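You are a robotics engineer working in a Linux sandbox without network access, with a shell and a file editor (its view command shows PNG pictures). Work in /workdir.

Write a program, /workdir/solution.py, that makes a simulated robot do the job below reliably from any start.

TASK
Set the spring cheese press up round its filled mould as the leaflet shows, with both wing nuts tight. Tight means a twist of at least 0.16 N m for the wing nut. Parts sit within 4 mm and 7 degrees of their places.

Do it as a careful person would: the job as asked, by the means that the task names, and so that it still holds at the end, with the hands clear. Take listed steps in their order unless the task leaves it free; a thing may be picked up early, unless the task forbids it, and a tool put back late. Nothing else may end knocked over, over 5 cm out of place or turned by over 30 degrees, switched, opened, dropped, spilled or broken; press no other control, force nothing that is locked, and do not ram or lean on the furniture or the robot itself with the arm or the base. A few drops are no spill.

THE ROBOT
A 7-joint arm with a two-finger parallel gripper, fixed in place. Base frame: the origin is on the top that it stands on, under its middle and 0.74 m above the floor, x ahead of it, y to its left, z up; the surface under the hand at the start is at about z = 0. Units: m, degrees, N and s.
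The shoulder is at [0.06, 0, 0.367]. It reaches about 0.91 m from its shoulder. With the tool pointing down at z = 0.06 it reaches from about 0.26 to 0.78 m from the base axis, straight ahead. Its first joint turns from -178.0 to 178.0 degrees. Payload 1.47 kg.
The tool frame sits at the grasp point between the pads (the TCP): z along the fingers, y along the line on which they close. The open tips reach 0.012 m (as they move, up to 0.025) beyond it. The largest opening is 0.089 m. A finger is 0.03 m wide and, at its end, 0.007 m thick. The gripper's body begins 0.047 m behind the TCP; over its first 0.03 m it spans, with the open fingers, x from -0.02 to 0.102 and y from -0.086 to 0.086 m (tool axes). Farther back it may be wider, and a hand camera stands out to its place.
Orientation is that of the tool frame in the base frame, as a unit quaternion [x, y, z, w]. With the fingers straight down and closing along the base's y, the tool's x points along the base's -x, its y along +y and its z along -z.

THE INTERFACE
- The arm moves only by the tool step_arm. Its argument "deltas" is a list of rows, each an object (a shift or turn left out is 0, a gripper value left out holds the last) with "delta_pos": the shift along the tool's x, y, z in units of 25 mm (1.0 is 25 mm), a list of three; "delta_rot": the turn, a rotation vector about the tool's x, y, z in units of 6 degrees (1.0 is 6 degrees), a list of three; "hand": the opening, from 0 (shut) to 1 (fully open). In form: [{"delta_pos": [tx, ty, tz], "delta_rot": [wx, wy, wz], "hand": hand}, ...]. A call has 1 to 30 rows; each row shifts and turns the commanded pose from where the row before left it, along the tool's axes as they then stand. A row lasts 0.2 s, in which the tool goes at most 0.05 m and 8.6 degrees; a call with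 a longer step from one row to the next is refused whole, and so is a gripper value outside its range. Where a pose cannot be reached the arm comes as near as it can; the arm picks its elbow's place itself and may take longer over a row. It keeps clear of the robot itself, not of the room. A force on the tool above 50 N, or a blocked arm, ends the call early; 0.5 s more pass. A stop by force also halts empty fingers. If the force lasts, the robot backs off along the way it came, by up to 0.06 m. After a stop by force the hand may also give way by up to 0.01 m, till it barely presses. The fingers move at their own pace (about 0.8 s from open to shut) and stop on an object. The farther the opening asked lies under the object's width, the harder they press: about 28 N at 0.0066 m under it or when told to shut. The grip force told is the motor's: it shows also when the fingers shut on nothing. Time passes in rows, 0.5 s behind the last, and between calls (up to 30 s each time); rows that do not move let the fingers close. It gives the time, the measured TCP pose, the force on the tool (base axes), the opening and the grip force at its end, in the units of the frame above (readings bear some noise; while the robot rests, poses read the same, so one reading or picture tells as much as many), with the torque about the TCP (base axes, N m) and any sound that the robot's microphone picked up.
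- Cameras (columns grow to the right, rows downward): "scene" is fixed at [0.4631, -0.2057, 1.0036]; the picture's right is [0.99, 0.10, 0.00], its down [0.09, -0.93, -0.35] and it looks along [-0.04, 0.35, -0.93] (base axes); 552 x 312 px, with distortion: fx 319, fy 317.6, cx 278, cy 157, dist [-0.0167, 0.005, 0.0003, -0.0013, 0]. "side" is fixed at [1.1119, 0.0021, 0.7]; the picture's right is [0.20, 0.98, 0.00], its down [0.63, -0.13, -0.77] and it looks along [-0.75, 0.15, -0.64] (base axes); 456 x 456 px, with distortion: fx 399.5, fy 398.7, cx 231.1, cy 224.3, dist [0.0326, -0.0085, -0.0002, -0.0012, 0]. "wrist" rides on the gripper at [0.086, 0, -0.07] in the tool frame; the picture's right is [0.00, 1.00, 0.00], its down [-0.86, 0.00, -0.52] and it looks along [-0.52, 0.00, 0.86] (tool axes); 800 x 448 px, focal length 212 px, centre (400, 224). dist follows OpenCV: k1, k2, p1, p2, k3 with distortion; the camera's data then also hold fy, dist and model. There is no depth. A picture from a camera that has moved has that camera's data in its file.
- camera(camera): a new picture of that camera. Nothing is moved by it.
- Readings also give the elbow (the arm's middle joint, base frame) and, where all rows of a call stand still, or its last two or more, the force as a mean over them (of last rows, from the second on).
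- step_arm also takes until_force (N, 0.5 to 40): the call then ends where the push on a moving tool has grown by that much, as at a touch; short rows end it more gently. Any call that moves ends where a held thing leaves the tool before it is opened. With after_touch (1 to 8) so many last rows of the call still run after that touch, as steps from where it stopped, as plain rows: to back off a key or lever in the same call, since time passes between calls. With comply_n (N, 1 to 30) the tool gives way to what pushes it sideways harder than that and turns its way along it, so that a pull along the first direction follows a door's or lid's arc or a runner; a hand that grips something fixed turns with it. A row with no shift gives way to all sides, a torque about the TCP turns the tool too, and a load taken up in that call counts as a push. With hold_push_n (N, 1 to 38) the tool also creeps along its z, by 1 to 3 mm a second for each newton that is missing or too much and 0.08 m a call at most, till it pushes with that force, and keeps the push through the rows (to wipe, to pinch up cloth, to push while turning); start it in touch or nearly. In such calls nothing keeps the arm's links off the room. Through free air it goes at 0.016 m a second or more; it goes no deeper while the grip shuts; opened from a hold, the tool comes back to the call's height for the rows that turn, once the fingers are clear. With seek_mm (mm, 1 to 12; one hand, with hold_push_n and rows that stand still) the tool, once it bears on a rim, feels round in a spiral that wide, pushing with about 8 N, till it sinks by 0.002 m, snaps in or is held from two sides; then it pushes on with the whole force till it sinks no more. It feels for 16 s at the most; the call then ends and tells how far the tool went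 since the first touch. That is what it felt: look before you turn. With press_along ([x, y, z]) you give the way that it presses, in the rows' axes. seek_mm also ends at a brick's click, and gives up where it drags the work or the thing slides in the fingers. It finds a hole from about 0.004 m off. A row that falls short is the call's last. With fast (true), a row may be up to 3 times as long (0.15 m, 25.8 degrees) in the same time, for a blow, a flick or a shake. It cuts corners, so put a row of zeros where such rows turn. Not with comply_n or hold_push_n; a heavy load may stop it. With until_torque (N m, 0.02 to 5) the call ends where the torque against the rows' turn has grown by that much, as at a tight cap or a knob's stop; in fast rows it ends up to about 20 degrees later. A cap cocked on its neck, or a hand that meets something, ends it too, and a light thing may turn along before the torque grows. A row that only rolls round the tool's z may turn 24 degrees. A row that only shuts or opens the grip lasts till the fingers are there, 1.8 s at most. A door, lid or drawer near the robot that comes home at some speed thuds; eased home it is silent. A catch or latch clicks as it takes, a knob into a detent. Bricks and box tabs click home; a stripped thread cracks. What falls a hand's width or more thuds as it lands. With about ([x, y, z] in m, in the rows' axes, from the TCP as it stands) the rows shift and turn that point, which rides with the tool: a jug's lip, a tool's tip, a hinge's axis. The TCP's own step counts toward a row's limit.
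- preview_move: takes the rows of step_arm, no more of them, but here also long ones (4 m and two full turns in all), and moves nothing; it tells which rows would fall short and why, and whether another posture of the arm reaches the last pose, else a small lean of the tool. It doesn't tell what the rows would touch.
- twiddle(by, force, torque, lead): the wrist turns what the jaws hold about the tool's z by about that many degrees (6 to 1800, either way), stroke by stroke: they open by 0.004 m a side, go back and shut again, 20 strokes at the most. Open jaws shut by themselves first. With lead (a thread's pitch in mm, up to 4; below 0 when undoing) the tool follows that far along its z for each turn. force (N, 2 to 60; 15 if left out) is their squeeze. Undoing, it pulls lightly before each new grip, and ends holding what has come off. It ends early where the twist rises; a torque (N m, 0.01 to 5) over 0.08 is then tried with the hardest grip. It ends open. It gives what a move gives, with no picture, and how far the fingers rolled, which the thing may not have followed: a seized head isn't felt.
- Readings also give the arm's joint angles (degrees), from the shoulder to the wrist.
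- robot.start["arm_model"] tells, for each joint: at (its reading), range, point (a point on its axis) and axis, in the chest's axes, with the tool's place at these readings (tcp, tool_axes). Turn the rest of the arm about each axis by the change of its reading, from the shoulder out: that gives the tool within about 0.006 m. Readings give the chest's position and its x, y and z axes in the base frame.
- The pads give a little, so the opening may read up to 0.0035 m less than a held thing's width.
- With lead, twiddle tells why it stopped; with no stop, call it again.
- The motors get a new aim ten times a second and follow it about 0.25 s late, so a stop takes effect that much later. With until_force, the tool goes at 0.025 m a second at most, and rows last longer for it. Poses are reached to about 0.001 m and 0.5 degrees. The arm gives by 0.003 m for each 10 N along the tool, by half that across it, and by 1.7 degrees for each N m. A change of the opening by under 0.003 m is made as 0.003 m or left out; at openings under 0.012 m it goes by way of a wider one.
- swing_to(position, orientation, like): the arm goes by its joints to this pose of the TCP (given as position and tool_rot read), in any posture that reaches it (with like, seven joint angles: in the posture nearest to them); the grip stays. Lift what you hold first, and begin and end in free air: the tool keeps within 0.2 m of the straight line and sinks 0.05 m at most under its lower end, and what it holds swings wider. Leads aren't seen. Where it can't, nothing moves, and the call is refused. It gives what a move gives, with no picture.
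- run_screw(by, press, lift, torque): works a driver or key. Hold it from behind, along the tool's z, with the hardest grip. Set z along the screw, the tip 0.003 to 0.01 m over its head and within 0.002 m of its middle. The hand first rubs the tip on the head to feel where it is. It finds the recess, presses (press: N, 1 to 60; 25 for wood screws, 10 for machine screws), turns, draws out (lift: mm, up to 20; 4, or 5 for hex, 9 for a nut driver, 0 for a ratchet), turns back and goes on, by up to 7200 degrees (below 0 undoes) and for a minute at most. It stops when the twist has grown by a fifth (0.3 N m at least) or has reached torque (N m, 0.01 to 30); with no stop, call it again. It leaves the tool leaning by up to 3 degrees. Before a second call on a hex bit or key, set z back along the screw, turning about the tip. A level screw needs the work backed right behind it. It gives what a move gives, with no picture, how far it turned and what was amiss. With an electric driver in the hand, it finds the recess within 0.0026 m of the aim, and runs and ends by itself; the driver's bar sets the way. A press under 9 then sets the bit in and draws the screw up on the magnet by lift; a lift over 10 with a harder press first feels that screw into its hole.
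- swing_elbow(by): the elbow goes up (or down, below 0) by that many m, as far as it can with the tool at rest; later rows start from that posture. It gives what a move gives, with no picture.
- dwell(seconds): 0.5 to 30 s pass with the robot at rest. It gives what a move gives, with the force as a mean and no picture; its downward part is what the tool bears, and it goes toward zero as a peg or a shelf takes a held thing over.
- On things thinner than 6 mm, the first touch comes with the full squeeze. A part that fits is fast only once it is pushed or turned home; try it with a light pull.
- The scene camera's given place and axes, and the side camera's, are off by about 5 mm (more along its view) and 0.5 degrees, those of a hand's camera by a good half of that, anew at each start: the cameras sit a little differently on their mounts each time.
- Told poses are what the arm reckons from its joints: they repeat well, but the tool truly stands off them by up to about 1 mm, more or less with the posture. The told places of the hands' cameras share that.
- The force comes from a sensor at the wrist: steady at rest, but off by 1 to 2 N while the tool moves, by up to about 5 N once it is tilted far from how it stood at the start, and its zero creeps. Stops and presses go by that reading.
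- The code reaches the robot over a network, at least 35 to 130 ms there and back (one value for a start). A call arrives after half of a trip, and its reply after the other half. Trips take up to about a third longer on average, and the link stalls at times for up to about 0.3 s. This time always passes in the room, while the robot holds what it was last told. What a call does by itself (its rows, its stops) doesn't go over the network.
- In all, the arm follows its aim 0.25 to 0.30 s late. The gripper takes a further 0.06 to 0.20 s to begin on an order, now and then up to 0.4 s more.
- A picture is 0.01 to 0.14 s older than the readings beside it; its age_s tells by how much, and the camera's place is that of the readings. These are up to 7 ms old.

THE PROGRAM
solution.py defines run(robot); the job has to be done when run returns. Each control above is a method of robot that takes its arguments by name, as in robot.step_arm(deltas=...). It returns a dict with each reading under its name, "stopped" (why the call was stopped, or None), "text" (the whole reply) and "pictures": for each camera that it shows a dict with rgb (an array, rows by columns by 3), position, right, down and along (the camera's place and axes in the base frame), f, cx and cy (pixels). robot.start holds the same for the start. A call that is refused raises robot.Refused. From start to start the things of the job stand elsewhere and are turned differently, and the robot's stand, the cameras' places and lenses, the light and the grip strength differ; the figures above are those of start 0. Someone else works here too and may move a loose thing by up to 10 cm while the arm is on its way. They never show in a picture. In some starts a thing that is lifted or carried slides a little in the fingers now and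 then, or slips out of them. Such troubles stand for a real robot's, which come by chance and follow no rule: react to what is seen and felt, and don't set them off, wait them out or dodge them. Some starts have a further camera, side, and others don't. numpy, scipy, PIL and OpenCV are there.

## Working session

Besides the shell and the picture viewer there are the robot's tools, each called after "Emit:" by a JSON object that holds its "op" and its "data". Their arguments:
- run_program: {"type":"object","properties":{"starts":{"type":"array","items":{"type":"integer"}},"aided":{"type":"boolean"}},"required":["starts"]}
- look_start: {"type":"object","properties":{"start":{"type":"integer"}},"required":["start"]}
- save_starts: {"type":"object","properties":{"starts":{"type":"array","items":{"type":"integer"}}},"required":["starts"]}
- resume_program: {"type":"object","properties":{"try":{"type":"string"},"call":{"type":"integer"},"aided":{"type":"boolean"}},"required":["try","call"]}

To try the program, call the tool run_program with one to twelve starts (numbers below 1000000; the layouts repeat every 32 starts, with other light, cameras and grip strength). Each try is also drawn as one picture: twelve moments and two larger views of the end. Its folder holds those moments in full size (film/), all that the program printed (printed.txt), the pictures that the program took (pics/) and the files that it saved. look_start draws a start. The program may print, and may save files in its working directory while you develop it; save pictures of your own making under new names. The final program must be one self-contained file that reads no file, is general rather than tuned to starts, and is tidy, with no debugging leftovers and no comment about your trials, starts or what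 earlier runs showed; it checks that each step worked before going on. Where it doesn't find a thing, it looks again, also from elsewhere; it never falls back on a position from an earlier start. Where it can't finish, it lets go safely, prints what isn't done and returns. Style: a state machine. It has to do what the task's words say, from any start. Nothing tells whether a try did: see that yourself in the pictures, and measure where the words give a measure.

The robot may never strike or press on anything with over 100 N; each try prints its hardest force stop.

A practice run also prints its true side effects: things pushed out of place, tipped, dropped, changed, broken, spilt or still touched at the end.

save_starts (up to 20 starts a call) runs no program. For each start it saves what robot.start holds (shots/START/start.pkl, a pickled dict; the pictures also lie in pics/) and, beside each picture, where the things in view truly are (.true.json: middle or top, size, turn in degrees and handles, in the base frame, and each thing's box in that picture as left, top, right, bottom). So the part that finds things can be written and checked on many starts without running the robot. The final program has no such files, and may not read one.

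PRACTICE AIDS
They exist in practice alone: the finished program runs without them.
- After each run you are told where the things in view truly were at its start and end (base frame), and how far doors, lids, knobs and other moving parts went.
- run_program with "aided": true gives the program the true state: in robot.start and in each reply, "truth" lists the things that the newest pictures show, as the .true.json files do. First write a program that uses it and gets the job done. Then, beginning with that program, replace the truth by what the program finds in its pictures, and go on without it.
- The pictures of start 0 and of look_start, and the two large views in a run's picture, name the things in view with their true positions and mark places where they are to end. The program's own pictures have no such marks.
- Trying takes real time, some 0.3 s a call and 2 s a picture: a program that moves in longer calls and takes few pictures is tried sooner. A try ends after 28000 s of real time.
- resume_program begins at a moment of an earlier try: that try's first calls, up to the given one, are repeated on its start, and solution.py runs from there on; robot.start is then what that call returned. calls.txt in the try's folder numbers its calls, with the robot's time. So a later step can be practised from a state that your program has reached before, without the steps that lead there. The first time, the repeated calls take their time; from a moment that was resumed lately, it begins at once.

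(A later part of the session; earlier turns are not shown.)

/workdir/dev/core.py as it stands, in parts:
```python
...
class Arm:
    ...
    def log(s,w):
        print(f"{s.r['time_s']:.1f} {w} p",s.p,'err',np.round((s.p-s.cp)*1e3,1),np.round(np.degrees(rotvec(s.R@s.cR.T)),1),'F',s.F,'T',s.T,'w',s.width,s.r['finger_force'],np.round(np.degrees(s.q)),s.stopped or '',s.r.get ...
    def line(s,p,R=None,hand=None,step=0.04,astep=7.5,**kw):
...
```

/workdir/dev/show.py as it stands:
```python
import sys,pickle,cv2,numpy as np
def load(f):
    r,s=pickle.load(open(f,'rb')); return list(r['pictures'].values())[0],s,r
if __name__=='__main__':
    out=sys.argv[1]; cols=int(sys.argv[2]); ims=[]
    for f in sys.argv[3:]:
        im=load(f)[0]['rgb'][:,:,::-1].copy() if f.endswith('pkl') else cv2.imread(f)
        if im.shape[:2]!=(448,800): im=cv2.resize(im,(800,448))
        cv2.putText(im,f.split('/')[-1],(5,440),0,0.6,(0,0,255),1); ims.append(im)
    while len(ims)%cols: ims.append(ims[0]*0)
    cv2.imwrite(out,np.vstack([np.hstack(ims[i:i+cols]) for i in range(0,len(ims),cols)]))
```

Emit:
{"op": "run_program", "data": {"starts": [0,1,2,3,4,5,6,7,8,9,10,11], "aided": true}}

```text
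start 0: the program ran to its end; ended at 11 s after 10 calls; force stops 0; side effects: none; picture: runs/007_start0/film.png
truly, at the start (base frame, m): press base middle [0.367, 0.312, 0.096], turned -88.0 degrees; drip dish middle [0.193, 0.119, 0.01], turned 16.0 degrees; filled cheese mould middle [0.135, 0.369, 0.036], turned -176.0 degrees; cheese follower middle [0.628, 0.33, 0.022], turned 28.0 degrees; cross bar middle [0.399, 0.145, 0.009], turned 6.0 degrees; press spring middle [0.579, 0.409, 0.014], turned 105.0 degrees; thrust collar middle [0.469, 0.046, 0.005], turned -141.0 degrees; press spring middle [0.493, 0.198, 0.014], turned -140.0 degrees; thrust collar middle [0.698, 0.19, 0.005], turned -28.0 degrees; wing nut middle [0.567, 0.064, 0.008], turned -16.0 degrees; wing nut middle [0.499, 0.351, 0.008], turned 73.0 degrees; cheese press leaflet middle [0.431, 0.562, 0.133], turned 0.0 degrees
truly, at the end (base frame, m): press base middle [0.367, 0.312, 0.096], turned -88.0 degrees; drip dish middle [0.193, 0.119, 0.01], turned 16.0 degrees; filled cheese mould middle [0.135, 0.369, 0.036], turned -176.0 degrees; cheese follower middle [0.628, 0.33, 0.022], turned 28.0 degrees; cross bar middle [0.399, 0.145, 0.009], turned 6.0 degrees; press spring middle [0.579, 0.409, 0.014], turned 105.0 degrees; thrust collar middle [0.469, 0.046, 0.005], turned -141.0 degrees; press spring middle [0.493, 0.198, 0.014], turned -140.0 degrees; thrust collar middle [0.698, 0.19, 0.005], turned -28.0 degrees; wing nut middle [0.567, 0.064, 0.008], turned -16.0 degrees; wing nut middle [0.499, 0.351, 0.008], turned 73.0 degrees
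1.6 move p [0.1194 0.3549 0.31  ] err [-0.2 -0.   0. ] [ 0.1 -0.1 -0.1] F [0.  0.3 0. ] T [-0.06  0.01  0.01] w 0.0889 0.0 [ 63. -21.  17. 140.   7.  60. -66.]  
4.4 move p [0.1683 0.4158 0.3099] err [ 0.4 -0.4 -0.1] [ 0.2 -0.1 -0.1] F [ 0.4  0.6 -0.7] T [-0.04  0.03  0.04] w 0.0889 0.0 [ 55. -25.  23. 155.  25.  18. -18.]  
6.3 move p [0.383  0.3282 0.3101] err [0.4 0.3 0.1] [0.4 0.2 0. ] F [ 0.1  0.9 -0.5] T [-0.09  0.    0.  ] w 0.0889 0.2 [ 31. -17.  16. 150.  14.  16. -11.]  
8.3 move p [0.4735 0.1144 0.3096] err [-1.  -0.3 -0.4] [ 0.  -0.1 -0.1] F [ 0.2  0.9 -1.2] T [-0.08 -0.05 -0.04] w 0.0889 0.1 [ 10. -24.   7. 156.   7.  16.  -5.]  
11.0 move p [0.4137 0.0655 0.3096] err [-0.4  0.1 -0.4] [ 0.1 -0.  -0. ] F [-0.2  0.6 -0.7] T [-0.1  -0.01  0.  ] w 0.0889 0.1 [ -7. -21.  16. 140.   7.  60.  54.]

start 1: the program ran to its end; ended at 17 s after 11 calls; force stops 0; side effects: none; picture: runs/007_start1/film.png
truly, at the start (base frame, m): press base middle [0.276, -0.425, 0.096], turned -93.0 degrees; drip dish middle [0.211, -0.195, 0.01], turned -89.0 degrees; filled cheese mould middle [0.336, -0.178, 0.036], turned -76.0 degrees; cheese follower middle [0.412, -0.71, 0.022], turned -59.0 degrees; cross bar middle [0.072, -0.405, 0.009], turned 136.0 degrees; press spring middle [0.054, -0.556, 0.014], turned 9.0 degrees; thrust collar middle [0.155, -0.707, 0.005], turned -23.0 degrees; press spring middle [0.394, -0.577, 0.014], turned -168.0 degrees; thrust collar middle [0.409, -0.519, 0.005], turned 71.0 degrees; wing nut middle [0.398, -0.288, 0.008], turned -47.0 degrees; wing nut middle [0.223, -0.585, 0.008], turned -13.0 degrees; cheese press leaflet middle [0.564, -0.385, 0.133], turned -92.0 degrees
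truly, at the end (base frame, m): press base middle [0.276, -0.425, 0.096], turned -93.0 degrees; drip dish middle [0.211, -0.195, 0.01], turned -89.0 degrees; filled cheese mould middle [0.336, -0.178, 0.036], turned -76.0 degrees; cheese follower middle [0.412, -0.71, 0.022], turned -59.0 degrees; cross bar middle [0.072, -0.405, 0.009], turned 136.0 degrees; press spring middle [0.054, -0.556, 0.014], turned 9.0 degrees; thrust collar middle [0.155, -0.707, 0.005], turned -23.0 degrees; press spring middle [0.394, -0.577, 0.014], turned -168.0 degrees; thrust collar middle [0.409, -0.519, 0.005], turned 71.0 degrees; wing nut middle [0.398, -0.288, 0.008], turned -47.0 degrees; wing nut middle [0.223, -0.585, 0.008], turned -13.0 degrees
0.8 move p [ 0.2611 -0.2608  0.3097] err [ 0.   0.9 -0.3] [0. 0. 0.] F [-0.2  0.1  0.2] T [-0.02 -0.04  0.  ] w 0.0887 0.1 [-57. -27.   4. 145.   2.  61. 126.]  
6.8 move p [ 0.378  -0.1688  0.3099] err [ 0.4  0.6 -0.1] [-0.3  0.   0.2] F [-0.1 -0.1  0. ] T [ 0.01 -0.02  0.  ] w 0.0887 0.0 [-11. -21. -16. 140.  -7.  60. -54.]  
9.5 move p [ 0.4211 -0.2339  0.3104] err [0.8 0.7 0.4] [-0.  -0.1 -0.1] F [0.  0.5 0.1] T [-0.04  0.01  0.01] w 0.0887 0.1 [-28. -23.  -6. 156.  -6.  16.   5.]  
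11.6 move p [ 0.2684 -0.4102  0.3106] err [-0.  -0.   0.6] [ 0.2 -0.2  0. ] F [-0.3  0.2  0.2] T [-0.02 -0.02  0.03] w 0.0887 0.0 [-49. -17. -16. 150. -12.  16.   9.]  
13.7 move p [ 0.0373 -0.4288  0.3105] err [0.2 0.8 0.5] [ 0.2 -0.2  0.3] F [-0.2  0.2  0. ] T [-0.03 -0.02  0.01] w 0.0887 0.0 [-73. -25. -22. 155. -23.  19.  16.]  
16.4 move p [ 0.0099 -0.356   0.3104] err [0.4 0.7 0.4] [-0.1 -0.  -0.2] F [-0.2  0.1  0. ] T [-0.02 -0.03  0.  ] w 0.0887 0.1 [-84. -21. -12. 140.  -5.  60.  64.]

start 2: the program ran to its end; ended at 13 s after 11 calls; force stops 0; side effects: none; picture: runs/007_start2/film.png
truly, at the start (base frame, m): press base middle [0.44, 0.163, 0.096], turned 4.0 degrees; drip dish middle [0.206, 0.15, 0.01], turned -7.0 degrees; filled cheese mould middle [0.203, 0.276, 0.036], turned 8.0 degrees; cheese follower middle [0.639, 0.302, 0.022], turned -52.0 degrees; cross bar middle [0.474, -0.073, 0.009], turned 116.0 degrees; press spring middle [0.303, 0.057, 0.014], turned 99.0 degrees; thrust collar middle [0.67, 0.059, 0.005], turned 95.0 degrees; press spring middle [0.409, 0.35, 0.014], turned -90.0 degrees; thrust collar middle [0.573, 0.007, 0.005], turned 178.0 degrees; wing nut middle [0.757, 0.053, 0.008], turned -107.0 degrees; wing nut middle [0.48, 0.321, 0.008], turned -96.0 degrees; cheese press leaflet middle [0.549, 0.475, 0.133], turned 0.0 degrees
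truly, at the end (base frame, m): press base middle [0.44, 0.163, 0.096], turned 4.0 degrees; drip dish middle [0.206, 0.15, 0.01], turned -7.0 degrees; filled cheese mould middle [0.203, 0.276, 0.036], turned 8.0 degrees; cheese follower middle [0.639, 0.302, 0.022], turned -52.0 degrees; cross bar middle [0.474, -0.073, 0.009], turned 116.0 degrees; press spring middle [0.303, 0.057, 0.014], turned 99.0 degrees; thrust collar middle [0.67, 0.059, 0.005], turned 95.0 degrees; press spring middle [0.409, 0.35, 0.014], turned -90.0 degrees; thrust collar middle [0.573, 0.007, 0.005], turned 178.0 degrees; wing nut middle [0.757, 0.053, 0.008], turned -107.0 degrees; wing nut middle [0.48, 0.321, 0.008], turned -96.0 degrees
0.8 move p [0.487  0.2195 0.3098] err [ 0.2 -0.3 -0.2] [0. 0. 0.] F [-0.3  0.   0. ] T [ 0.   -0.04  0.  ] w 0.0887 0.0 [   9.    3.   19.  116.   -1.   61. -152.]  
3.2 move p [0.2493 0.306  0.3094] err [-0.5 -0.1 -0.6] [-0.3 -0.2  0. ] F [-0.1  0.   0.1] T [ 0.   -0.01  0.01] w 0.0887 0.1 [ 21. -24.  34. 140.  15.  62. -72.]  
5.9 move p [0.3174 0.3445 0.31  ] err [-0.2  0.   0. ] [ 0.   0.  -0.1] F [-0.2 -0.1  0.2] T [-0.04 -0.04  0.02] w 0.0887 0.2 [ 17. -29.  40. 153.  42.  23. -30.]  
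7.9 move p [0.4833 0.1811 0.3096] err [ 0.4 -0.3 -0.4] [0.2 0.2 0.1] F [-0.1 -0.2  0.4] T [-0.02  0.    0.05] w 0.0887 0.0 [-10. -19.  35. 149.  31.  18. -23.]  
9.8 move p [ 0.4866 -0.0515  0.3097] err [-0.5 -0.8 -0.3] [ 0.1 -0.   0.3] F [ 0.  -0.3 -0.4] T [ 0.02 -0.04  0.07] w 0.0887 0.1 [-28. -25.  24. 155.  27.  19. -20.]  
12.5 move p [ 0.4121 -0.0734  0.3092] err [-0.4  0.1 -0.8] [-0.2 -0.   0.1] F [-0.1  0.   0.1] T [ 0.01 -0.01  0.  ] w 0.0887 0.0 [-51. -25.  36. 140.  16.  62.  46.]

start 3: the program ran to its end; ended at 17 s after 10 calls; force stops 0; side effects: none; picture: runs/007_start3/film.png
truly, at the start (base frame, m): press base middle [0.4, 0.364, 0.096], turned 1.0 degrees; drip dish middle [0.206, 0.091, 0.01], turned -5.0 degrees; filled cheese mould middle [0.191, 0.383, 0.036], turned 10.0 degrees; cheese follower middle [0.717, 0.33, 0.022], turned 158.0 degrees; cross bar middle [0.454, 0.082, 0.009], turned -117.0 degrees; press spring middle [0.549, 0.211, 0.014], turned -164.0 degrees; thrust collar middle [0.592, 0.311, 0.005], turned -157.0 degrees; press spring middle [0.635, 0.229, 0.014], turned -3.0 degrees; thrust collar middle [0.336, 0.252, 0.005], turned -93.0 degrees; wing nut middle [0.524, 0.25, 0.008], turned -178.0 degrees; wing nut middle [0.642, 0.037, 0.008], turned -167.0 degrees
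truly, at the end (base frame, m): press base middle [0.4, 0.364, 0.096], turned 1.0 degrees; drip dish middle [0.206, 0.091, 0.01], turned -5.0 degrees; filled cheese mould middle [0.191, 0.383, 0.036], turned 10.0 degrees; cheese follower middle [0.717, 0.33, 0.022], turned 158.0 degrees; cross bar middle [0.454, 0.082, 0.009], turned -117.0 degrees; press spring middle [0.549, 0.211, 0.014], turned -164.0 degrees; thrust collar middle [0.592, 0.311, 0.005], turned -157.0 degrees; press spring middle [0.635, 0.229, 0.014], turned -3.0 degrees; thrust collar middle [0.336, 0.252, 0.005], turned -93.0 degrees; wing nut middle [0.524, 0.25, 0.008], turned -178.0 degrees; wing nut middle [0.642, 0.037, 0.008], turned -167.0 degrees; tin whey basin middle [-0.14, 0.573, 0.031], turned -90.0 degrees
6.7 move p [0.4119 0.0748 0.3098] err [-0.3  0.2 -0.2] [ 0.   0.  -0.1] F [ 0.4 -0.1  0.1] T [0.01 0.06 0.  ] w 0.0888 0.1 [ 35. -22. -21. 140.  -9.  61.  67.]  
9.5 move p [0.4712 0.1255 0.3094] err [-0.1  0.1 -0.6] [-0.1  0.   0.2] F [ 0.2 -0.2  0. ] T [0.04 0.03 0.01] w 0.0888 0.0 [ 41. -25. -27. 154. -29.  19.  21.]  
11.6 move p [0.374  0.3362 0.31  ] err [-0. -0.  0.] [0. 0. 0.] F [ 0.1 -0.2 -0.1] T [ 0.06 -0.01  0.02] w 0.0888 0.0 [ 66. -18. -21. 150. -17.  16.  13.]  
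13.7 move p [0.1563 0.419  0.3096] err [-0.8  0.  -0.4] [ 0.1 -0.2 -0.1] F [ 0.1 -0.1 -0.3] T [0.05 0.   0.02] w 0.0888 0.1 [ 86. -24. -10. 156. -12.  17.   9.]  
16.5 move p [0.1094 0.3567 0.3102] err [-1.   0.2  0.2] [-0.1 -0.1  0. ] F [-0.1 -0.2 -0.3] T [ 0.02 -0.01  0.  ] w 0.0888 0.1 [105. -22. -21. 140.  -9.  61. -53.]

start 4: the program ran to its end; ended at 15 s after 11 calls; force stops 0; side effects: none; picture: runs/007_start4/film.png
truly, at the start (base frame, m): press base middle [0.419, 0.202, 0.096], turned 7.0 degrees; drip dish middle [0.2, 0.026, 0.01], turned 17.0 degrees; filled cheese mould middle [0.152, 0.274, 0.036], turned 138.0 degrees; cheese follower middle [0.693, 0.107, 0.022], turned 94.0 degrees; cross bar middle [0.393, 0.063, 0.009], turned -6.0 degrees; press spring middle [0.621, 0.286, 0.014], turned 140.0 degrees; thrust collar middle [0.394, 0.322, 0.005], turned -46.0 degrees; press spring middle [0.648, -0.049, 0.014], turned 125.0 degrees; thrust collar middle [0.609, 0.184, 0.005], turned 89.0 degrees; wing nut middle [0.405, 0.003, 0.008], turned -25.0 degrees; wing nut middle [0.589, 0.107, 0.008], turned -132.0 degrees
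truly, at the end (base frame, m): press base middle [0.419, 0.202, 0.096], turned 7.0 degrees; drip dish middle [0.2, 0.026, 0.01], turned 17.0 degrees; filled cheese mould middle [0.152, 0.274, 0.036], turned 138.0 degrees; cheese follower middle [0.693, 0.107, 0.022], turned 94.0 degrees; cross bar middle [0.393, 0.063, 0.009], turned -6.0 degrees; press spring middle [0.621, 0.286, 0.014], turned 140.0 degrees; thrust collar middle [0.394, 0.322, 0.005], turned -46.0 degrees; press spring middle [0.648, -0.049, 0.014], turned 125.0 degrees; thrust collar middle [0.609, 0.184, 0.005], turned 89.0 degrees; wing nut middle [0.405, 0.003, 0.008], turned -25.0 degrees; wing nut middle [0.589, 0.107, 0.008], turned -132.0 degrees; cheese press leaflet middle [0.414, 0.458, 0.133], turned -1.0 degrees
1.0 move p [ 0.5262 -0.0908  0.3103] err [0.  0.6 0.3] [ 0.  -0.1  0. ] F [-0.2  0.3  0.2] T [-0.04 -0.03  0.01] w 0.089 0.0 [ 13.   2. -24. 118.   1.  60. 168.]  
4.7 move p [ 0.4181 -0.0355  0.3098] err [-0.1 -0.1 -0.2] [0.  0.3 0.1] F [0.4 0.2 0.1] T [-0.03  0.07  0.  ] w 0.089 0.1 [ 22. -22. -25. 140. -11.  61.  69.]  
7.5 move p [ 0.4892 -0.0041  0.3098] err [-0.7  0.7 -0.2] [-0.2  0.3 -0. ] F [-0.1  0.4  0.1] T [-0.05  0.   -0.02] w 0.089 0.1 [ 27. -26. -31. 154. -33.  20.  24.]  
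9.5 move p [0.4612 0.2264 0.3097] err [ 0.4  0.9 -0.3] [-0.3 -0.   0. ] F [ 0.3 -0.1 -0.5] T [0.02 0.   0.03] w 0.089 0.0 [ 50. -18. -23. 150. -20.  17.  15.]  
11.5 move p [0.2787 0.3702 0.3096] err [-0.4  0.2 -0.4] [ 0.  -0.1 -0.1] F [ 0.2 -0.1  0. ] T [0.02 0.02 0.03] w 0.089 0.0 [ 71. -24. -13. 155. -15.  17.  11.]  
14.4 move p [0.2159 0.3247 0.3097] err [ 0.2  0.2 -0.3] [-0.1 -0.1  0.1] F [-0.1 -0.2  0.2] T [ 0.01 -0.03  0.01] w 0.089 0.0 [ 90. -22. -24. 140. -10.  61. -51.]

start 5: the program ran to its end; ended at 18 s after 11 calls; force stops 0; side effects: none; picture: runs/007_start5/film.png
truly, at the start (base frame, m): press base middle [0.469, -0.055, 0.096], turned -40.0 degrees; drip dish middle [0.318, -0.177, 0.01], turned -81.0 degrees; filled cheese mould middle [0.24, 0.18, 0.036], turned -127.0 degrees; cheese follower middle [0.624, -0.202, 0.022], turned -147.0 degrees; cross bar middle [0.432, -0.356, 0.009], turned -47.0 degrees; press spring middle [0.567, -0.345, 0.014], turned -70.0 degrees; thrust collar middle [0.597, -0.391, 0.005], turned -12.0 degrees; press spring middle [0.63, -0.321, 0.014], turned 46.0 degrees; thrust collar middle [0.701, -0.331, 0.005], turned -68.0 degrees; wing nut middle [0.778, -0.219, 0.008], turned -39.0 degrees; wing nut middle [0.535, -0.244, 0.008], turned -9.0 degrees; cheese press leaflet middle [0.675, 0.108, 0.133], turned -40.0 degrees
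truly, at the end (base frame, m): press base middle [0.469, -0.055, 0.096], turned -40.0 degrees; drip dish middle [0.318, -0.177, 0.01], turned -81.0 degrees; filled cheese mould middle [0.24, 0.18, 0.036], turned -127.0 degrees; cheese follower middle [0.624, -0.202, 0.022], turned -147.0 degrees; cross bar middle [0.432, -0.356, 0.009], turned -47.0 degrees; press spring middle [0.567, -0.345, 0.014], turned -70.0 degrees; thrust collar middle [0.597, -0.391, 0.005], turned -12.0 degrees; press spring middle [0.63, -0.321, 0.014], turned 46.0 degrees; thrust collar middle [0.701, -0.331, 0.005], turned -68.0 degrees; wing nut middle [0.778, -0.219, 0.008], turned -39.0 degrees; wing nut middle [0.535, -0.244, 0.008], turned -9.0 degrees
8.6 move p [0.3799 0.1658 0.3096] err [-0.2  0.4 -0.4] [-0.1  0.1  0.1] F [ 0.2 -0.2  0. ] T [0.04 0.03 0.01] w 0.0888 0.1 [  1. -22.  25. 140.  10.  61. -69.]  
11.3 move p [0.458  0.1635 0.3101] err [-0.1  0.1  0.1] [0.1 0.  0.1] F [-1.2  1.2  0.7] T [-0.15 -0.09 -0.11] w 0.0888 0.0 [ -5. -26.  31. 154.  33.  20. -24.]  
13.2 move p [ 0.5166 -0.0614  0.3095] err [ 0.6 -0.  -0.5] [ 0.   0.1 -0.1] F [-1.3  1.1 -0.1] T [-0.1  -0.16 -0.05] w 0.0888 0.0 [-32. -18.  26. 149.  22.  17. -16.]  
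15.0 move p [ 0.4002 -0.2618  0.3094] err [-0.2  0.9 -0.6] [-0.1  0.  -0.1] F [-1.1  0.7 -0.7] T [-0.1  -0.17  0.01] w 0.0888 0.0 [-50. -24.  14. 156.  15.  17. -11.]  
17.7 move p [ 0.3243 -0.2427  0.3102] err [-0.5  1.2  0.2] [-0.1  0.1 -0.4] F [0. 0. 0.] T [ 0.02 -0.01  0.  ] w 0.0888 0.1 [-70. -23.  25. 140.  11.  61.  51.]

start 6: the program ran to its end; ended at 12 s after 10 calls; force stops 0; side effects: none; picture: runs/007_start6/film.png
truly, at the start (base frame, m): press base middle [0.481, -0.226, 0.096], turned -45.0 degrees; drip dish middle [0.264, -0.081, 0.01], turned -66.0 degrees; filled cheese mould middle [0.388, 0.004, 0.036], turned 76.0 degrees; cheese follower middle [0.825, -0.324, 0.022], turned -71.0 degrees; cross bar middle [0.282, -0.348, 0.009], turned -146.0 degrees; press spring middle [0.725, -0.281, 0.014], turned -100.0 degrees; thrust collar middle [0.526, -0.389, 0.005], turned 36.0 degrees; press spring middle [0.631, -0.466, 0.014], turned 62.0 degrees; thrust collar middle [0.645, -0.409, 0.005], turned 83.0 degrees; wing nut middle [0.431, -0.369, 0.008], turned -153.0 degrees; wing nut middle [0.406, -0.322, 0.008], turned -151.0 degrees
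truly, at the end (base frame, m): press base middle [0.481, -0.226, 0.096], turned -45.0 degrees; drip dish middle [0.264, -0.081, 0.01], turned -66.0 degrees; filled cheese mould middle [0.388, 0.004, 0.036], turned 76.0 degrees; cheese follower middle [0.825, -0.324, 0.022], turned -71.0 degrees; cross bar middle [0.282, -0.348, 0.009], turned -146.0 degrees; press spring middle [0.725, -0.281, 0.014], turned -100.0 degrees; thrust collar middle [0.526, -0.389, 0.005], turned 36.0 degrees; press spring middle [0.631, -0.466, 0.014], turned 62.0 degrees; thrust collar middle [0.645, -0.409, 0.005], turned 83.0 degrees; wing nut middle [0.431, -0.369, 0.008], turned -153.0 degrees; wing nut middle [0.406, -0.322, 0.008], turned -151.0 degrees; cheese press leaflet middle [0.686, -0.037, 0.133], turned -42.0 degrees; tin whey basin middle [0.306, 0.363, 0.031], turned -135.0 degrees
2.2 move p [ 0.2219 -0.3205  0.3105] err [-0.1  0.8  0.5] [0.1 0.1 0.1] F [-0.1  0.   0. ] T [ 0.   -0.02  0.  ] w 0.0888 0.1 [-58. -20.  -5. 140.  -2.  60.  62.]  
5.1 move p [ 0.287  -0.3645  0.3101] err [0.8 1.  0.1] [0.1 0.  0.3] F [-0.5  0.3 -0.9] T [-0.09 -0.11  0.03] w 0.0888 0.2 [-47. -24. -13. 155. -14.  17.  10.]  
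7.0 move p [ 0.4657 -0.2171  0.3097] err [ 0.6  0.4 -0.3] [-0.2  0.3 -0.3] F [-0.4 -0.4 -0.2] T [ 0.06 -0.06  0.03] w 0.0888 0.0 [-24. -17.  -5. 150.  -6.  16.   5.]  
9.1 move p [0.4892 0.0134 0.3096] err [-0.4 -0.  -0.4] [-0.2  0.1  0.2] F [ 0.1 -0.6  0. ] T [0.09 0.04 0.02] w 0.0888 0.0 [ -1. -23.   3. 156.   3.  17.  -2.]  
11.6 move p [0.4175 0.0426 0.3099] err [ 0.2  0.  -0.1] [ 0.1  0.1 -0. ] F [-0.3 -0.7 -0.2] T [ 0.09 -0.04  0.  ] w 0.0888 0.0 [ 14. -20.  -7. 140.  -2.  60. -58.]

start 7: the program ran to its end; ended at 13 s after 10 calls; force stops 0; side effects: none; picture: runs/007_start7/film.png
truly, at the start (base frame, m): press base middle [0.441, 0.171, 0.096], turned 16.0 degrees; drip dish middle [0.255, -0.033, 0.01], turned 20.0 degrees; filled cheese mould middle [0.22, 0.211, 0.036], turned -100.0 degrees; cheese follower middle [0.687, 0.0, 0.022], turned -2.0 degrees; cross bar middle [0.419, -0.107, 0.009], turned 104.0 degrees; press spring middle [0.657, 0.334, 0.014], turned 76.0 degrees; thrust collar middle [0.638, 0.189, 0.005], turned -41.0 degrees; press spring middle [0.57, -0.055, 0.014], turned 35.0 degrees; thrust collar middle [0.61, 0.119, 0.005], turned -6.0 degrees; wing nut middle [0.696, 0.204, 0.008], turned -135.0 degrees; wing nut middle [0.696, 0.126, 0.008], turned 128.0 degrees
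truly, at the end (base frame, m): press base middle [0.441, 0.171, 0.096], turned 16.0 degrees; drip dish middle [0.255, -0.033, 0.01], turned 20.0 degrees; filled cheese mould middle [0.22, 0.211, 0.036], turned -100.0 degrees; cheese follower middle [0.687, 0.0, 0.022], turned -2.0 degrees; cross bar middle [0.419, -0.107, 0.009], turned 104.0 degrees; press spring middle [0.657, 0.334, 0.014], turned 76.0 degrees; thrust collar middle [0.638, 0.189, 0.005], turned -41.0 degrees; press spring middle [0.57, -0.055, 0.014], turned 35.0 degrees; thrust collar middle [0.61, 0.119, 0.005], turned -6.0 degrees; wing nut middle [0.696, 0.204, 0.008], turned -135.0 degrees; wing nut middle [0.696, 0.126, 0.008], turned 128.0 degrees; cheese press leaflet middle [0.415, 0.401, 0.133], turned 0.0 degrees
3.4 move p [ 0.4139 -0.0679  0.3098] err [ 0.2 -0.3 -0.2] [0.  0.3 0.1] F [ 0.   0.  -0.1] T [ 0.   -0.01  0.  ] w 0.089 0.1 [-20. -20.   9. 140.   3.  60.  57.]  
6.0 move p [ 0.4878 -0.0433  0.3101] err [-0.1  0.3  0.1] [0.1 0.4 0.1] F [ 0.3 -0.1 -0.1] T [ 0.02  0.07 -0.01] w 0.089 0.0 [ -5. -23.  -0. 155.  -1.  17.   0.]  
8.2 move p [0.4794 0.1894 0.3092] err [-0.4  1.  -0.8] [ 0.   0.1 -0.1] F [ 0.3 -0.1 -0.1] T [0.03 0.05 0.  ] w 0.089 0.0 [ 17. -17.   8. 150.   7.  15.  -4.]  
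10.2 move p [0.3117 0.3482 0.3094] err [-0.1 -0.5 -0.6] [-0.   0.  -0.3] F [ 0.3 -0.8 -0.5] T [0.13 0.02 0.04] w 0.089 0.1 [ 41. -24.  15. 156.  16.  17. -12.]  
13.0 move p [0.2442 0.3092 0.3092] err [-0.4  0.  -0.8] [ 0.1 -0.1  0.1] F [-0.1  0.1 -0.1] T [-0.03 -0.01  0.  ] w 0.089 0.1 [ 52. -20.   7. 140.   3.  60. -62.]

start 8: the program ran to its end; ended at 16 s after 10 calls; force stops 0; side effects: none; picture: runs/007_start8/film.png
truly, at the start (base frame, m): press base middle [0.397, 0.249, 0.096], turned -8.0 degrees; drip dish middle [0.191, 0.115, 0.01], turned 13.0 degrees; filled cheese mould middle [0.192, 0.309, 0.036], turned 136.0 degrees; cheese follower middle [0.718, 0.278, 0.022], turned 123.0 degrees; cross bar middle [0.444, 0.035, 0.009], turned -132.0 degrees; press spring middle [0.357, 0.364, 0.014], turned 178.0 degrees; thrust collar middle [0.305, 0.089, 0.005], turned -47.0 degrees; press spring middle [0.578, 0.116, 0.014], turned -2.0 degrees; thrust collar middle [0.588, 0.27, 0.005], turned 124.0 degrees; wing nut middle [0.617, 0.217, 0.008], turned -154.0 degrees; wing nut middle [0.665, 0.117, 0.008], turned -155.0 degrees; cheese press leaflet middle [0.394, 0.514, 0.133], turned 3.0 degrees
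truly, at the end (base frame, m): press base middle [0.397, 0.249, 0.096], turned -8.0 degrees; drip dish middle [0.191, 0.115, 0.01], turned 13.0 degrees; filled cheese mould middle [0.192, 0.309, 0.036], turned 136.0 degrees; cheese follower middle [0.718, 0.278, 0.022], turned 123.0 degrees; cross bar middle [0.444, 0.035, 0.009], turned -132.0 degrees; press spring middle [0.357, 0.364, 0.014], turned 178.0 degrees; thrust collar middle [0.305, 0.089, 0.005], turned -47.0 degrees; press spring middle [0.578, 0.116, 0.014], turned -2.0 degrees; thrust collar middle [0.588, 0.27, 0.005], turned 124.0 degrees; wing nut middle [0.617, 0.217, 0.008], turned -154.0 degrees; wing nut middle [0.665, 0.117, 0.008], turned -155.0 degrees; cheese press leaflet middle [0.394, 0.514, 0.133], turned 3.0 degrees
6.6 move p [0.4196 0.0094 0.3096] err [-0.4  0.1 -0.4] [ 0.2 -0.1  0. ] F [0.  0.3 0.1] T [-0.05 -0.01  0.  ] w 0.0889 0.1 [  8. -20.  -6. 140.  -2.  60.  62.]  
9.2 move p [0.4876 0.0483 0.3101] err [ 0.2 -0.2  0.1] [-0.1  0.2  0.2] F [ 0.2  0.4 -0.1] T [-0.05  0.01 -0.03] w 0.0889 0.1 [ 18. -24. -13. 155. -13.  17.   9.]  
11.1 move p [0.4293 0.2737 0.3095] err [-0.8  0.3 -0.5] [-0.  -0.  -0.2] F [-0.2  0.7 -0.2] T [-0.1  -0.01 -0.04] w 0.0889 0.0 [ 40. -17.  -4. 150.  -4.  15.   3.]  
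13.1 move p [0.2315 0.3939 0.3098] err [-0.4 -0.4 -0.2] [-0.1 -0.3  0.1] F [ 0.2  0.  -0.4] T [0.02 0.01 0.04] w 0.0889 0.0 [ 64. -23.   3. 156.   2.  16.  -2.]  
15.5 move p [0.1743 0.3414 0.3106] err [-0.3 -0.   0.6] [ 0.4 -0.   0. ] F [0.2 0.3 0.3] T [-0.05  0.02 -0.01] w 0.0889 0.0 [ 78. -20.  -6. 140.  -2.  60. -58.]

start 9: the program ran to its end; ended at 12 s after 11 calls; force stops 0; side effects: none; picture: runs/007_start9/film.png
truly, at the start (base frame, m): press base middle [0.338, -0.095, 0.096], turned -39.0 degrees; drip dish middle [0.094, -0.185, 0.01], turned -47.0 degrees; filled cheese mould middle [0.209, 0.064, 0.036], turned -156.0 degrees; cheese follower middle [0.648, -0.26, 0.022], turned 130.0 degrees; cross bar middle [0.125, -0.306, 0.009], turned -134.0 degrees; press spring middle [0.484, -0.247, 0.014], turned -160.0 degrees; thrust collar middle [0.218, -0.352, 0.005], turned -166.0 degrees; press spring middle [0.503, -0.177, 0.014], turned -17.0 degrees; thrust collar middle [0.401, -0.251, 0.005], turned 79.0 degrees; wing nut middle [0.421, -0.379, 0.008], turned 30.0 degrees; wing nut middle [0.438, -0.29, 0.008], turned -33.0 degrees
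truly, at the end (base frame, m): press base middle [0.338, -0.095, 0.096], turned -39.0 degrees; drip dish middle [0.094, -0.185, 0.01], turned -47.0 degrees; filled cheese mould middle [0.209, 0.064, 0.036], turned -156.0 degrees; cheese follower middle [0.648, -0.26, 0.022], turned 130.0 degrees; cross bar middle [0.125, -0.306, 0.009], turned -134.0 degrees; press spring middle [0.484, -0.247, 0.014], turned -160.0 degrees; thrust collar middle [0.218, -0.352, 0.005], turned -166.0 degrees; press spring middle [0.503, -0.177, 0.014], turned -17.0 degrees; thrust collar middle [0.401, -0.251, 0.005], turned 79.0 degrees; wing nut middle [0.421, -0.379, 0.008], turned 30.0 degrees; wing nut middle [0.438, -0.29, 0.008], turned -33.0 degrees; cheese press leaflet middle [0.514, 0.075, 0.133], turned -45.0 degrees
0.8 move p [ 0.2571 -0.2823  0.3101] err [-0.5  0.4  0.1] [ 0.  -0.1  0. ] F [0.3 0.  0. ] T [ 0.    0.03 -0.03] w 0.0887 0.0 [-59. -24.   4. 143.   2.  61. 123.]  
3.2 move p [ 0.2724 -0.2909  0.31  ] err [ 0.2 -0.2  0. ] [ 0.3 -0.2  0.2] F [ 0.2 -0.2  0. ] T [ 0.01  0.02 -0.01] w 0.0887 0.0 [-48. -20.  -6. 140.  -2.  60.  62.]  
5.8 move p [ 0.3427 -0.3237  0.31  ] err [-0.1  0.1  0. ] [-0.1  0.3  0.3] F [ 0.2 -0.7  0.4] T [0.14 0.06 0.02] w 0.0887 0.1 [-38. -24. -13. 155. -14.  17.  10.]  
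7.8 move p [ 0.4952 -0.1489  0.3107] err [-0.  -0.2  0.7] [0.1 0.3 0.1] F [ 0.3 -0.5  0.1] T [0.08 0.06 0.03] w 0.0887 0.0 [-14. -17.  -6. 150.  -5.  16.   3.]  
9.8 move p [0.4814 0.0829 0.31  ] err [-0.4 -0.2  0. ] [-0.   0.2 -0.1] F [ 0.   0.1 -0.4] T [ 0.01 -0.02 -0.02] w 0.0887 0.1 [  9. -23.   3. 156.   3.  17.  -2.]  
12.2 move p [0.4053 0.0997 0.3103] err [-0.4 -0.4  0.3] [-0.2  0.   0.2] F [ 0.4 -0.2 -0.4] T [ 0.03  0.06 -0.02] w 0.0887 0.1 [ 23. -20.  -6. 140.  -3.  60. -58.]

start 10: the program ran to its end; ended at 14 s after 11 calls; force stops 0; side effects: none; picture: runs/007_start10/film.png
truly, at the start (base frame, m): press base middle [0.387, 0.227, 0.096], turned -2.0 degrees; drip dish middle [0.2, 0.046, 0.01], turned 8.0 degrees; filled cheese mould middle [0.181, 0.286, 0.036], turned 104.0 degrees; cheese follower middle [0.624, 0.209, 0.022], turned 173.0 degrees; cross bar middle [0.48, 0.016, 0.009], turned 165.0 degrees; press spring middle [0.672, 0.018, 0.014], turned -60.0 degrees; thrust collar middle [0.712, 0.217, 0.005], turned 37.0 degrees; press spring middle [0.445, 0.347, 0.014], turned -13.0 degrees; thrust collar middle [0.653, 0.074, 0.005], turned -38.0 degrees; wing nut middle [0.569, 0.322, 0.008], turned 96.0 degrees; wing nut middle [0.586, -0.068, 0.008], turned 90.0 degrees
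truly, at the end (base frame, m): press base middle [0.387, 0.227, 0.096], turned -2.0 degrees; drip dish middle [0.2, 0.046, 0.01], turned 8.0 degrees; filled cheese mould middle [0.181, 0.286, 0.036], turned 104.0 degrees; cheese follower middle [0.624, 0.209, 0.022], turned 173.0 degrees; cross bar middle [0.48, 0.016, 0.009], turned 165.0 degrees; press spring middle [0.672, 0.018, 0.014], turned -60.0 degrees; thrust collar middle [0.712, 0.217, 0.005], turned 37.0 degrees; press spring middle [0.445, 0.347, 0.014], turned -13.0 degrees; thrust collar middle [0.653, 0.074, 0.005], turned -38.0 degrees; wing nut middle [0.569, 0.322, 0.008], turned 96.0 degrees; wing nut middle [0.586, -0.068, 0.008], turned 90.0 degrees; cheese press leaflet middle [0.337, 0.5, 0.133], turned 5.0 degrees
0.8 move p [ 0.4566 -0.2371  0.3099] err [-0.4  0.3 -0.1] [-0.1 -0.1  0.1] F [-0.5  0.4 -0.7] T [-0.05 -0.06  0.02] w 0.0887 0.1 [-62.  -0.  31. 120.   0.  60. 149.]  
4.7 move p [ 0.4192 -0.0014  0.3094] err [-0.8  0.1 -0.6] [-0.3  0.  -0.2] F [0.1 0.1 0. ] T [-0.03  0.01  0.  ] w 0.0887 0.1 [-33. -24.  30. 140.  13.  61.  49.]  
7.2 move p [0.4879 0.0353 0.3096] err [-0.6 -0.4 -0.4] [ 0.   0.1 -0.1] F [-0.3  0.4  0.1] T [-0.07 -0.02 -0.03] w 0.0887 0.0 [-10. -24.  16. 155.  18.  17. -13.]  
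9.3 move p [0.4372 0.2623 0.3097] err [-0.6  0.  -0.3] [-0.2  0.1  0.1] F [0.1 0.1 0.1] T [-0.02  0.03  0.  ] w 0.0887 0.1 [  9. -18.  28. 150.  24.  17. -17.]  
11.3 move p [0.2421 0.3887 0.3095] err [-1.1 -0.2 -0.5] [-0.1  0.1  0.2] F [-0.1  0.3  0.4] T [-0.06  0.01 -0.01] w 0.0887 0.1 [ 36. -26.  32. 154.  34.  20. -25.]  
14.2 move p [0.184  0.3375 0.3097] err [-0.4 -0.2 -0.3] [-0.  -0.1  0.1] F [0.  0.2 0.1] T [-0.05 -0.01  0.  ] w 0.0887 0.1 [ 42. -22.  26. 140.  11.  61. -69.]

start 11: the program ran to its end; ended at 14 s after 11 calls; force stops 0; side effects: none; picture: runs/007_start11/film.png
truly, at the start (base frame, m): press base middle [0.469, -0.176, 0.096], turned -42.0 degrees; drip dish middle [0.214, -0.113, 0.01], turned -78.0 degrees; filled cheese mould middle [0.375, 0.075, 0.036], turned -41.0 degrees; cheese follower middle [0.676, -0.34, 0.022], turned -156.0 degrees; cross bar middle [0.416, -0.471, 0.009], turned 143.0 degrees; press spring middle [0.339, -0.243, 0.014], turned -88.0 degrees; thrust collar middle [0.627, -0.429, 0.005], turned -12.0 degrees; press spring middle [0.451, -0.015, 0.014], turned 41.0 degrees; thrust collar middle [0.64, -0.174, 0.005], turned 113.0 degrees; wing nut middle [0.389, -0.288, 0.008], turned -24.0 degrees; wing nut middle [0.74, -0.243, 0.008], turned 49.0 degrees; cheese press leaflet middle [0.642, 0.063, 0.133], turned -46.0 degrees
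truly, at the end (base frame, m): press base middle [0.469, -0.176, 0.096], turned -42.0 degrees; drip dish middle [0.214, -0.113, 0.01], turned -78.0 degrees; filled cheese mould middle [0.375, 0.075, 0.036], turned -41.0 degrees; cheese follower middle [0.676, -0.34, 0.022], turned -156.0 degrees; cross bar middle [0.416, -0.471, 0.009], turned 143.0 degrees; press spring middle [0.339, -0.243, 0.014], turned -88.0 degrees; thrust collar middle [0.627, -0.429, 0.005], turned -12.0 degrees; press spring middle [0.451, -0.015, 0.014], turned 41.0 degrees; thrust collar middle [0.64, -0.174, 0.005], turned 113.0 degrees; wing nut middle [0.389, -0.288, 0.008], turned -24.0 degrees; wing nut middle [0.74, -0.243, 0.008], turned 49.0 degrees
0.8 move p [0.4545 0.0832 0.3105] err [-0.3 -0.3  0.5] [-0.  -0.1  0. ] F [-0.2 -0.1 -0.4] T [ 0.03 -0.02 -0.01] w 0.089 0.1 [  89.  -35.  -67.  130.  -34.   69. -140.]  
4.5 move p [0.413  0.0724 0.3097] err [ 0.5 -0.7 -0.3] [-0.1  0.1 -0. ] F [ 0.1 -0.3  0. ] T [0.06 0.01 0.01] w 0.089 0.0 [ 57. -27. -42. 139. -20.  63. -43.]  
7.2 move p [0.4868 0.0507 0.3097] err [-0.2  0.4 -0.3] [0.1 0.1 0.1] F [-1.6 -0.7 -0.4] T [ 0.11 -0.26  0.04] w 0.089 0.1 [ 31. -25. -28. 154. -30.  19.  21.]  
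9.2 move p [ 0.4831 -0.1821  0.309 ] err [ 0.5 -0.3 -1. ] [ 0.  -0.1  0.2] F [-0.5 -0.4 -0.8] T [ 0.03 -0.11  0.05] w 0.089 0.0 [ 13. -20. -40. 149. -34.  18.  24.]  
11.2 move p [ 0.317  -0.3446  0.3092] err [-0.2  0.1 -0.8] [0.2 0.2 0.1] F [ 0.1 -0.3 -0.5] T [ 0.01 -0.01  0.01] w 0.089 0.1 [-13. -30. -43. 153. -46.  24.  33.]  
13.9 move p [ 0.2497 -0.3062  0.31  ] err [0.4 0.1 0. ] [ 0.  -0.3  0.1] F [ 0.  -0.1 -0.1] T [ 0.02 -0.01  0.01] w 0.089 0.1 [-21. -25. -34. 140. -15.  62.  73.]
```

```bash
cd /workdir; ls runs
```

```text
002_start1
004_start0
005_start0
006_start0
007_start0
007_start1
007_start10
007_start11
007_start2
007_start3
007_start4
007_start5
007_start6
007_start7
007_start8
007_start9
```

```bash
cd /workdir; sed -i 's/        print(f"{s.r/        open("log.txt","a").write(" ".join(map(str,(f"{s.r/; s/s.r.get(.sound.,..))$/s.r.get("sound",""))))+"\\n")/' dev/core.py; grep -n "log.txt" dev/core.py; cd runs/007_start2; python3 ../../dev/show.py ../../dev/v.png 2 sv_*
```

```text
65:        open("log.txt","a").write(" ".join(map(str,(f"{s.r['time_s']:.1f} {w} p",s.p,'err',np.round((s.p-s.cp)*1e3,1),np.round(np.degrees(rotvec(s.R@s.cR.T)),1),'F',s.F,'T',s.T,'w',s.width,s.r['finger_force'],np.round(np.degrees(s.q)),s.stopped or '',s.r.get("sound",""))))+"\n")
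```

View /workdir/dev/v.png

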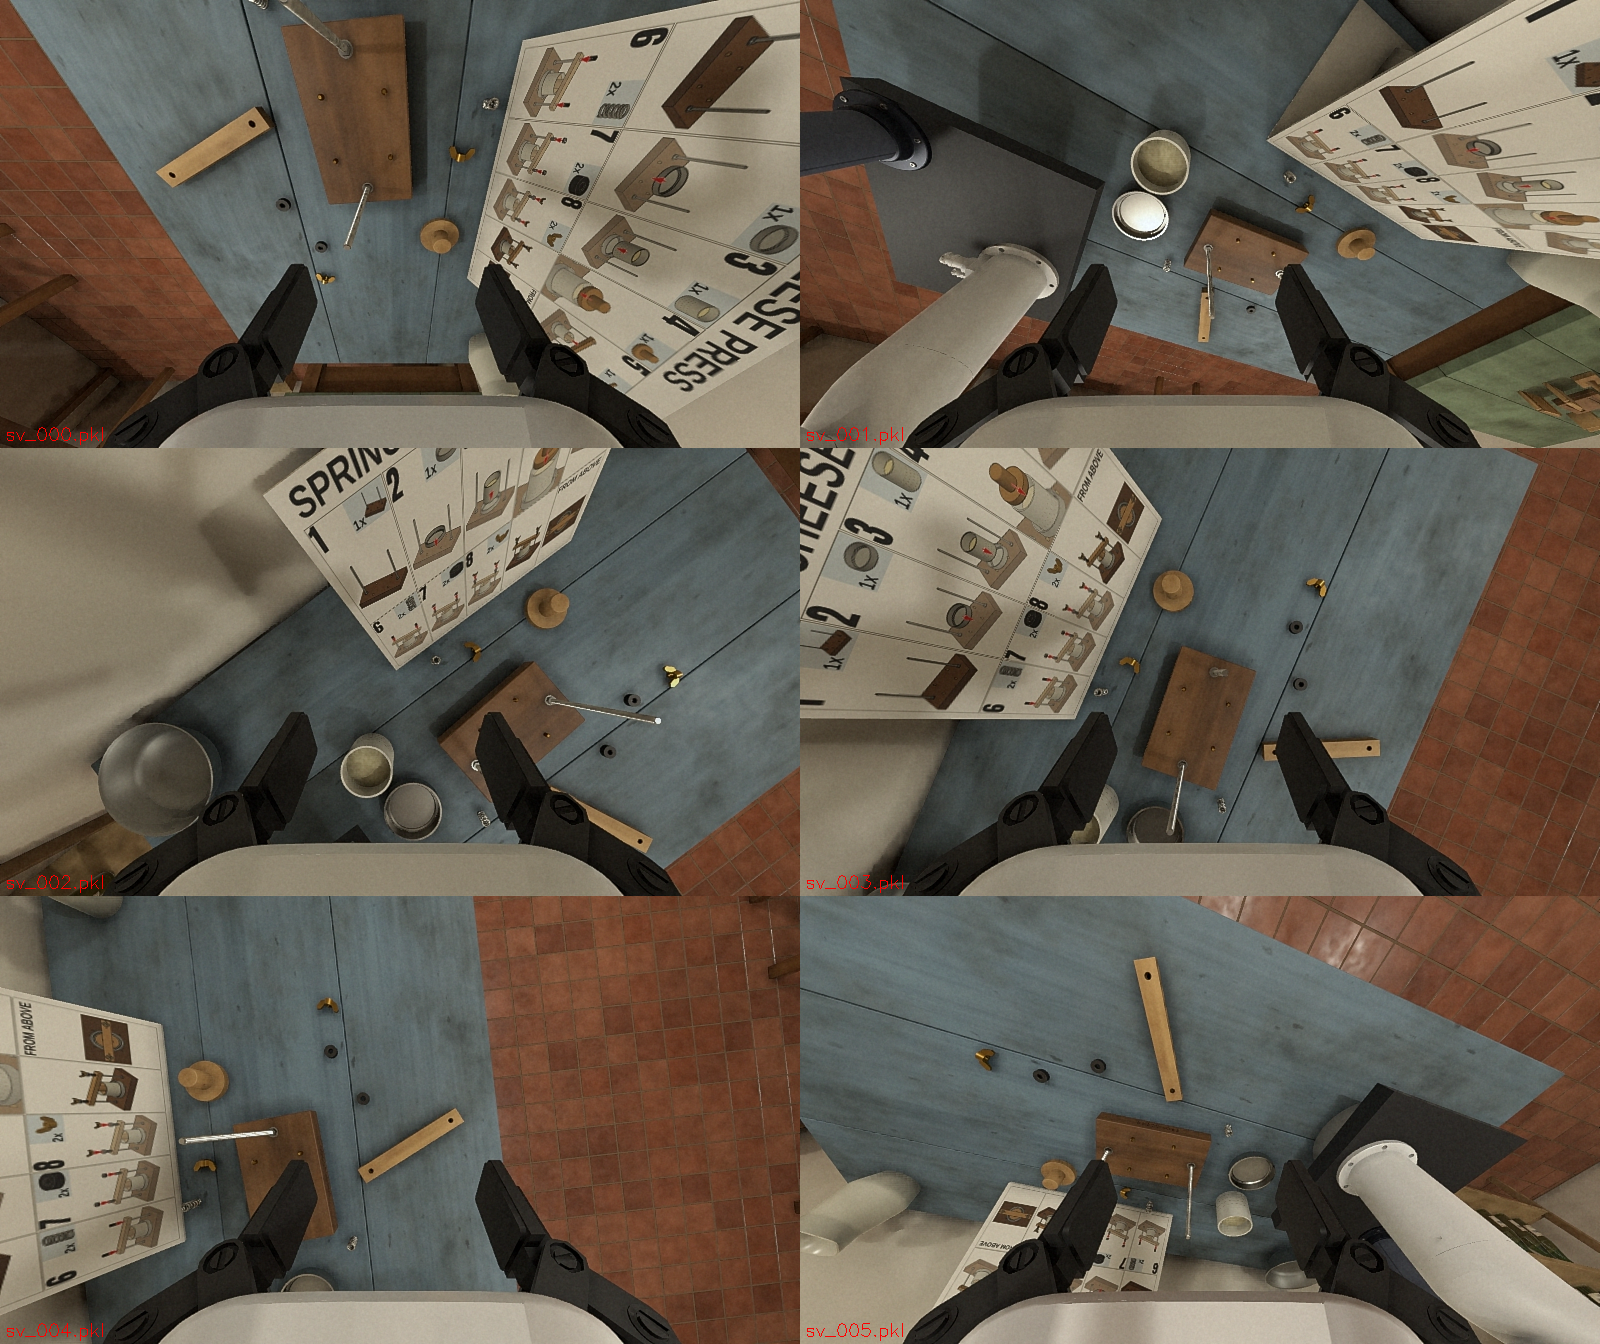

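```bash
cd /workdir; cat > dev/t1.py <<'E'
import sys; sys.path.insert(0,'dev')
from show import load
import numpy as np, cv2, pickle
import matplotlib
E
python3 dev/t1.py; cat > dev/t1.py <<'E'
import sys; sys.path.insert(0,'dev')
from show import load
import numpy as np, cv2, pickle
ims=[]
for s in range(32):
    d=pickle.load(open(f'shots/{s}/start.pkl','rb')); im=d['pictures']['wrist']['rgb']
    f=cv2.GaussianBlur(im.astype(np.float32),(0,0),1.0)+4
    L=np.log(f); w=L[...,0]-0.5*(L[...,1]+L[...,2])
    body=f[425:445,330:470].mean((0,1)); 
    h,e=np.histogram(w[:380],bins=np.arange(-0.5,0.6,0.02))
    t=w[:380]<-0.05
    lap=im[425:445,330:470,1].astype(float); 
    print(s,body.round(),'wbody %.2f'%(np.log(body[0])-0.5*np.log(body[1]*body[2])),'table',np.percentile(w[:380][t],[5,50]).round(2),np.median(f[:380][t],0).round(),'noise %.1f'%np.std(lap-cv2.blur(lap,(7,7))))
    ims.append(cv2.resize(im[:,:,::-1],(400,224),interpolation=cv2.INTER_AREA))
cv2.imwrite('dev/v.png',np.vstack([np.hstack(ims[i:i+4]) for i in range(8,32,4)]))
E
python3 dev/t1.py
```

```text
0 [150. 138. 121.] wbody 0.15 table [-0.09 -0.06] [83. 89. 88.] noise 1.1
1 [217. 203. 196.] wbody 0.09 table [-0.13 -0.1 ] [107. 116. 122.] noise 1.0
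2 [145. 138. 123.] wbody 0.10 table [-0.11 -0.08] [ 99. 107. 106.] noise 2.1
3 [140. 126. 107.] wbody 0.19 table [-0.13 -0.09] [112. 124. 123.] noise 1.4
4 [187. 175. 164.] wbody 0.10 table [-0.13 -0.09] [118. 128. 130.] noise 1.5
5 [196. 183. 167.] wbody 0.11 table [-0.11 -0.08] [107. 116. 117.] noise 2.5
6 [186. 164. 146.] wbody 0.18 table [-0.07 -0.06] [108. 114. 114.] noise 1.3
7 [209. 193. 178.] wbody 0.12 table [-0.12 -0.09] [126. 138. 139.] noise 1.6
8 [143. 125. 106.] wbody 0.21 table [-0.07 -0.06] [ 99. 106. 104.] noise 0.7
9 [202. 180. 157.] wbody 0.18 table [-0.07 -0.05] [112. 120. 117.] noise 2.5
10 [171. 152. 139.] wbody 0.16 table [-0.09 -0.07] [103. 109. 111.] noise 0.8
11 [138. 116.  97.] wbody 0.26 table [-0.05 -0.05] [108. 114. 113.] noise 1.8
12 [210. 192. 179.] wbody 0.12 table [-0.08 -0.06] [100. 105. 107.] noise 1.9
13 [201. 179. 157.] wbody 0.18 table [-0.06 -0.05] [122. 129. 128.] noise 2.3
14 [142. 124. 106.] wbody 0.21 table [-0.07 -0.06] [107. 113. 113.] noise 1.4
15 [138. 124. 111.] wbody 0.16 table [-0.08 -0.06] [85. 90. 91.] noise 2.4
16 [132. 118. 107.] wbody 0.16 table [-0.12 -0.08] [104. 111. 115.] noise 1.6
17 [148. 133. 115.] wbody 0.18 table [-0.07 -0.06] [ 95. 101. 100.] noise 0.7
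18 [147. 136. 122.] wbody 0.14 table [-0.09 -0.06] [101. 108. 110.] noise 1.0
19 [184. 165. 147.] wbody 0.17 table [-0.07 -0.06] [127. 134. 135.] noise 1.6
20 [134. 118. 101.] wbody 0.21 table [-0.07 -0.06] [114. 121. 120.] noise 1.0
21 [195. 182. 169.] wbody 0.11 table [-0.1  -0.07] [ 94. 101. 101.] noise 0.9
22 [202. 184. 167.] wbody 0.14 table [-0.07 -0.05] [102. 108. 107.] noise 1.3
23 [155. 144. 135.] wbody 0.10 table [-0.14 -0.1 ] [ 92. 101. 103.] noise 1.2
24 [139. 124. 112.] wbody 0.17 table [-0.08 -0.06] [89. 95. 96.] noise 1.4
25 [212. 202. 194.] wbody 0.07 table [-0.17 -0.14] [112. 125. 132.] noise 2.0
26 [117. 104.  90.] wbody 0.19 table [-0.11 -0.08] [104. 114. 115.] noise 0.9
27 [210. 200. 184.] wbody 0.09 table [-0.14 -0.1 ] [114. 127. 126.] noise 0.7
28 [166. 153. 144.] wbody 0.11 table [-0.12 -0.08] [101. 109. 113.] noise 0.9
29 [182. 166. 146.] wbody 0.16 table [-0.07 -0.06] [109. 116. 115.] noise 0.8
30 [120. 107.  95.] wbody 0.18 table [-0.12 -0.09] [ 97. 104. 108.] noise 0.8
31 [177. 164. 148.] wbody 0.13 table [-0.09 -0.06] [ 99. 106. 106.] noise 2.0Traceback (most recent call last):
  File "/workdir/dev/t1.py", line 4, in <module>
    import matplotlib
ModuleNotFoundError: No module named 'matplotlib'
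```

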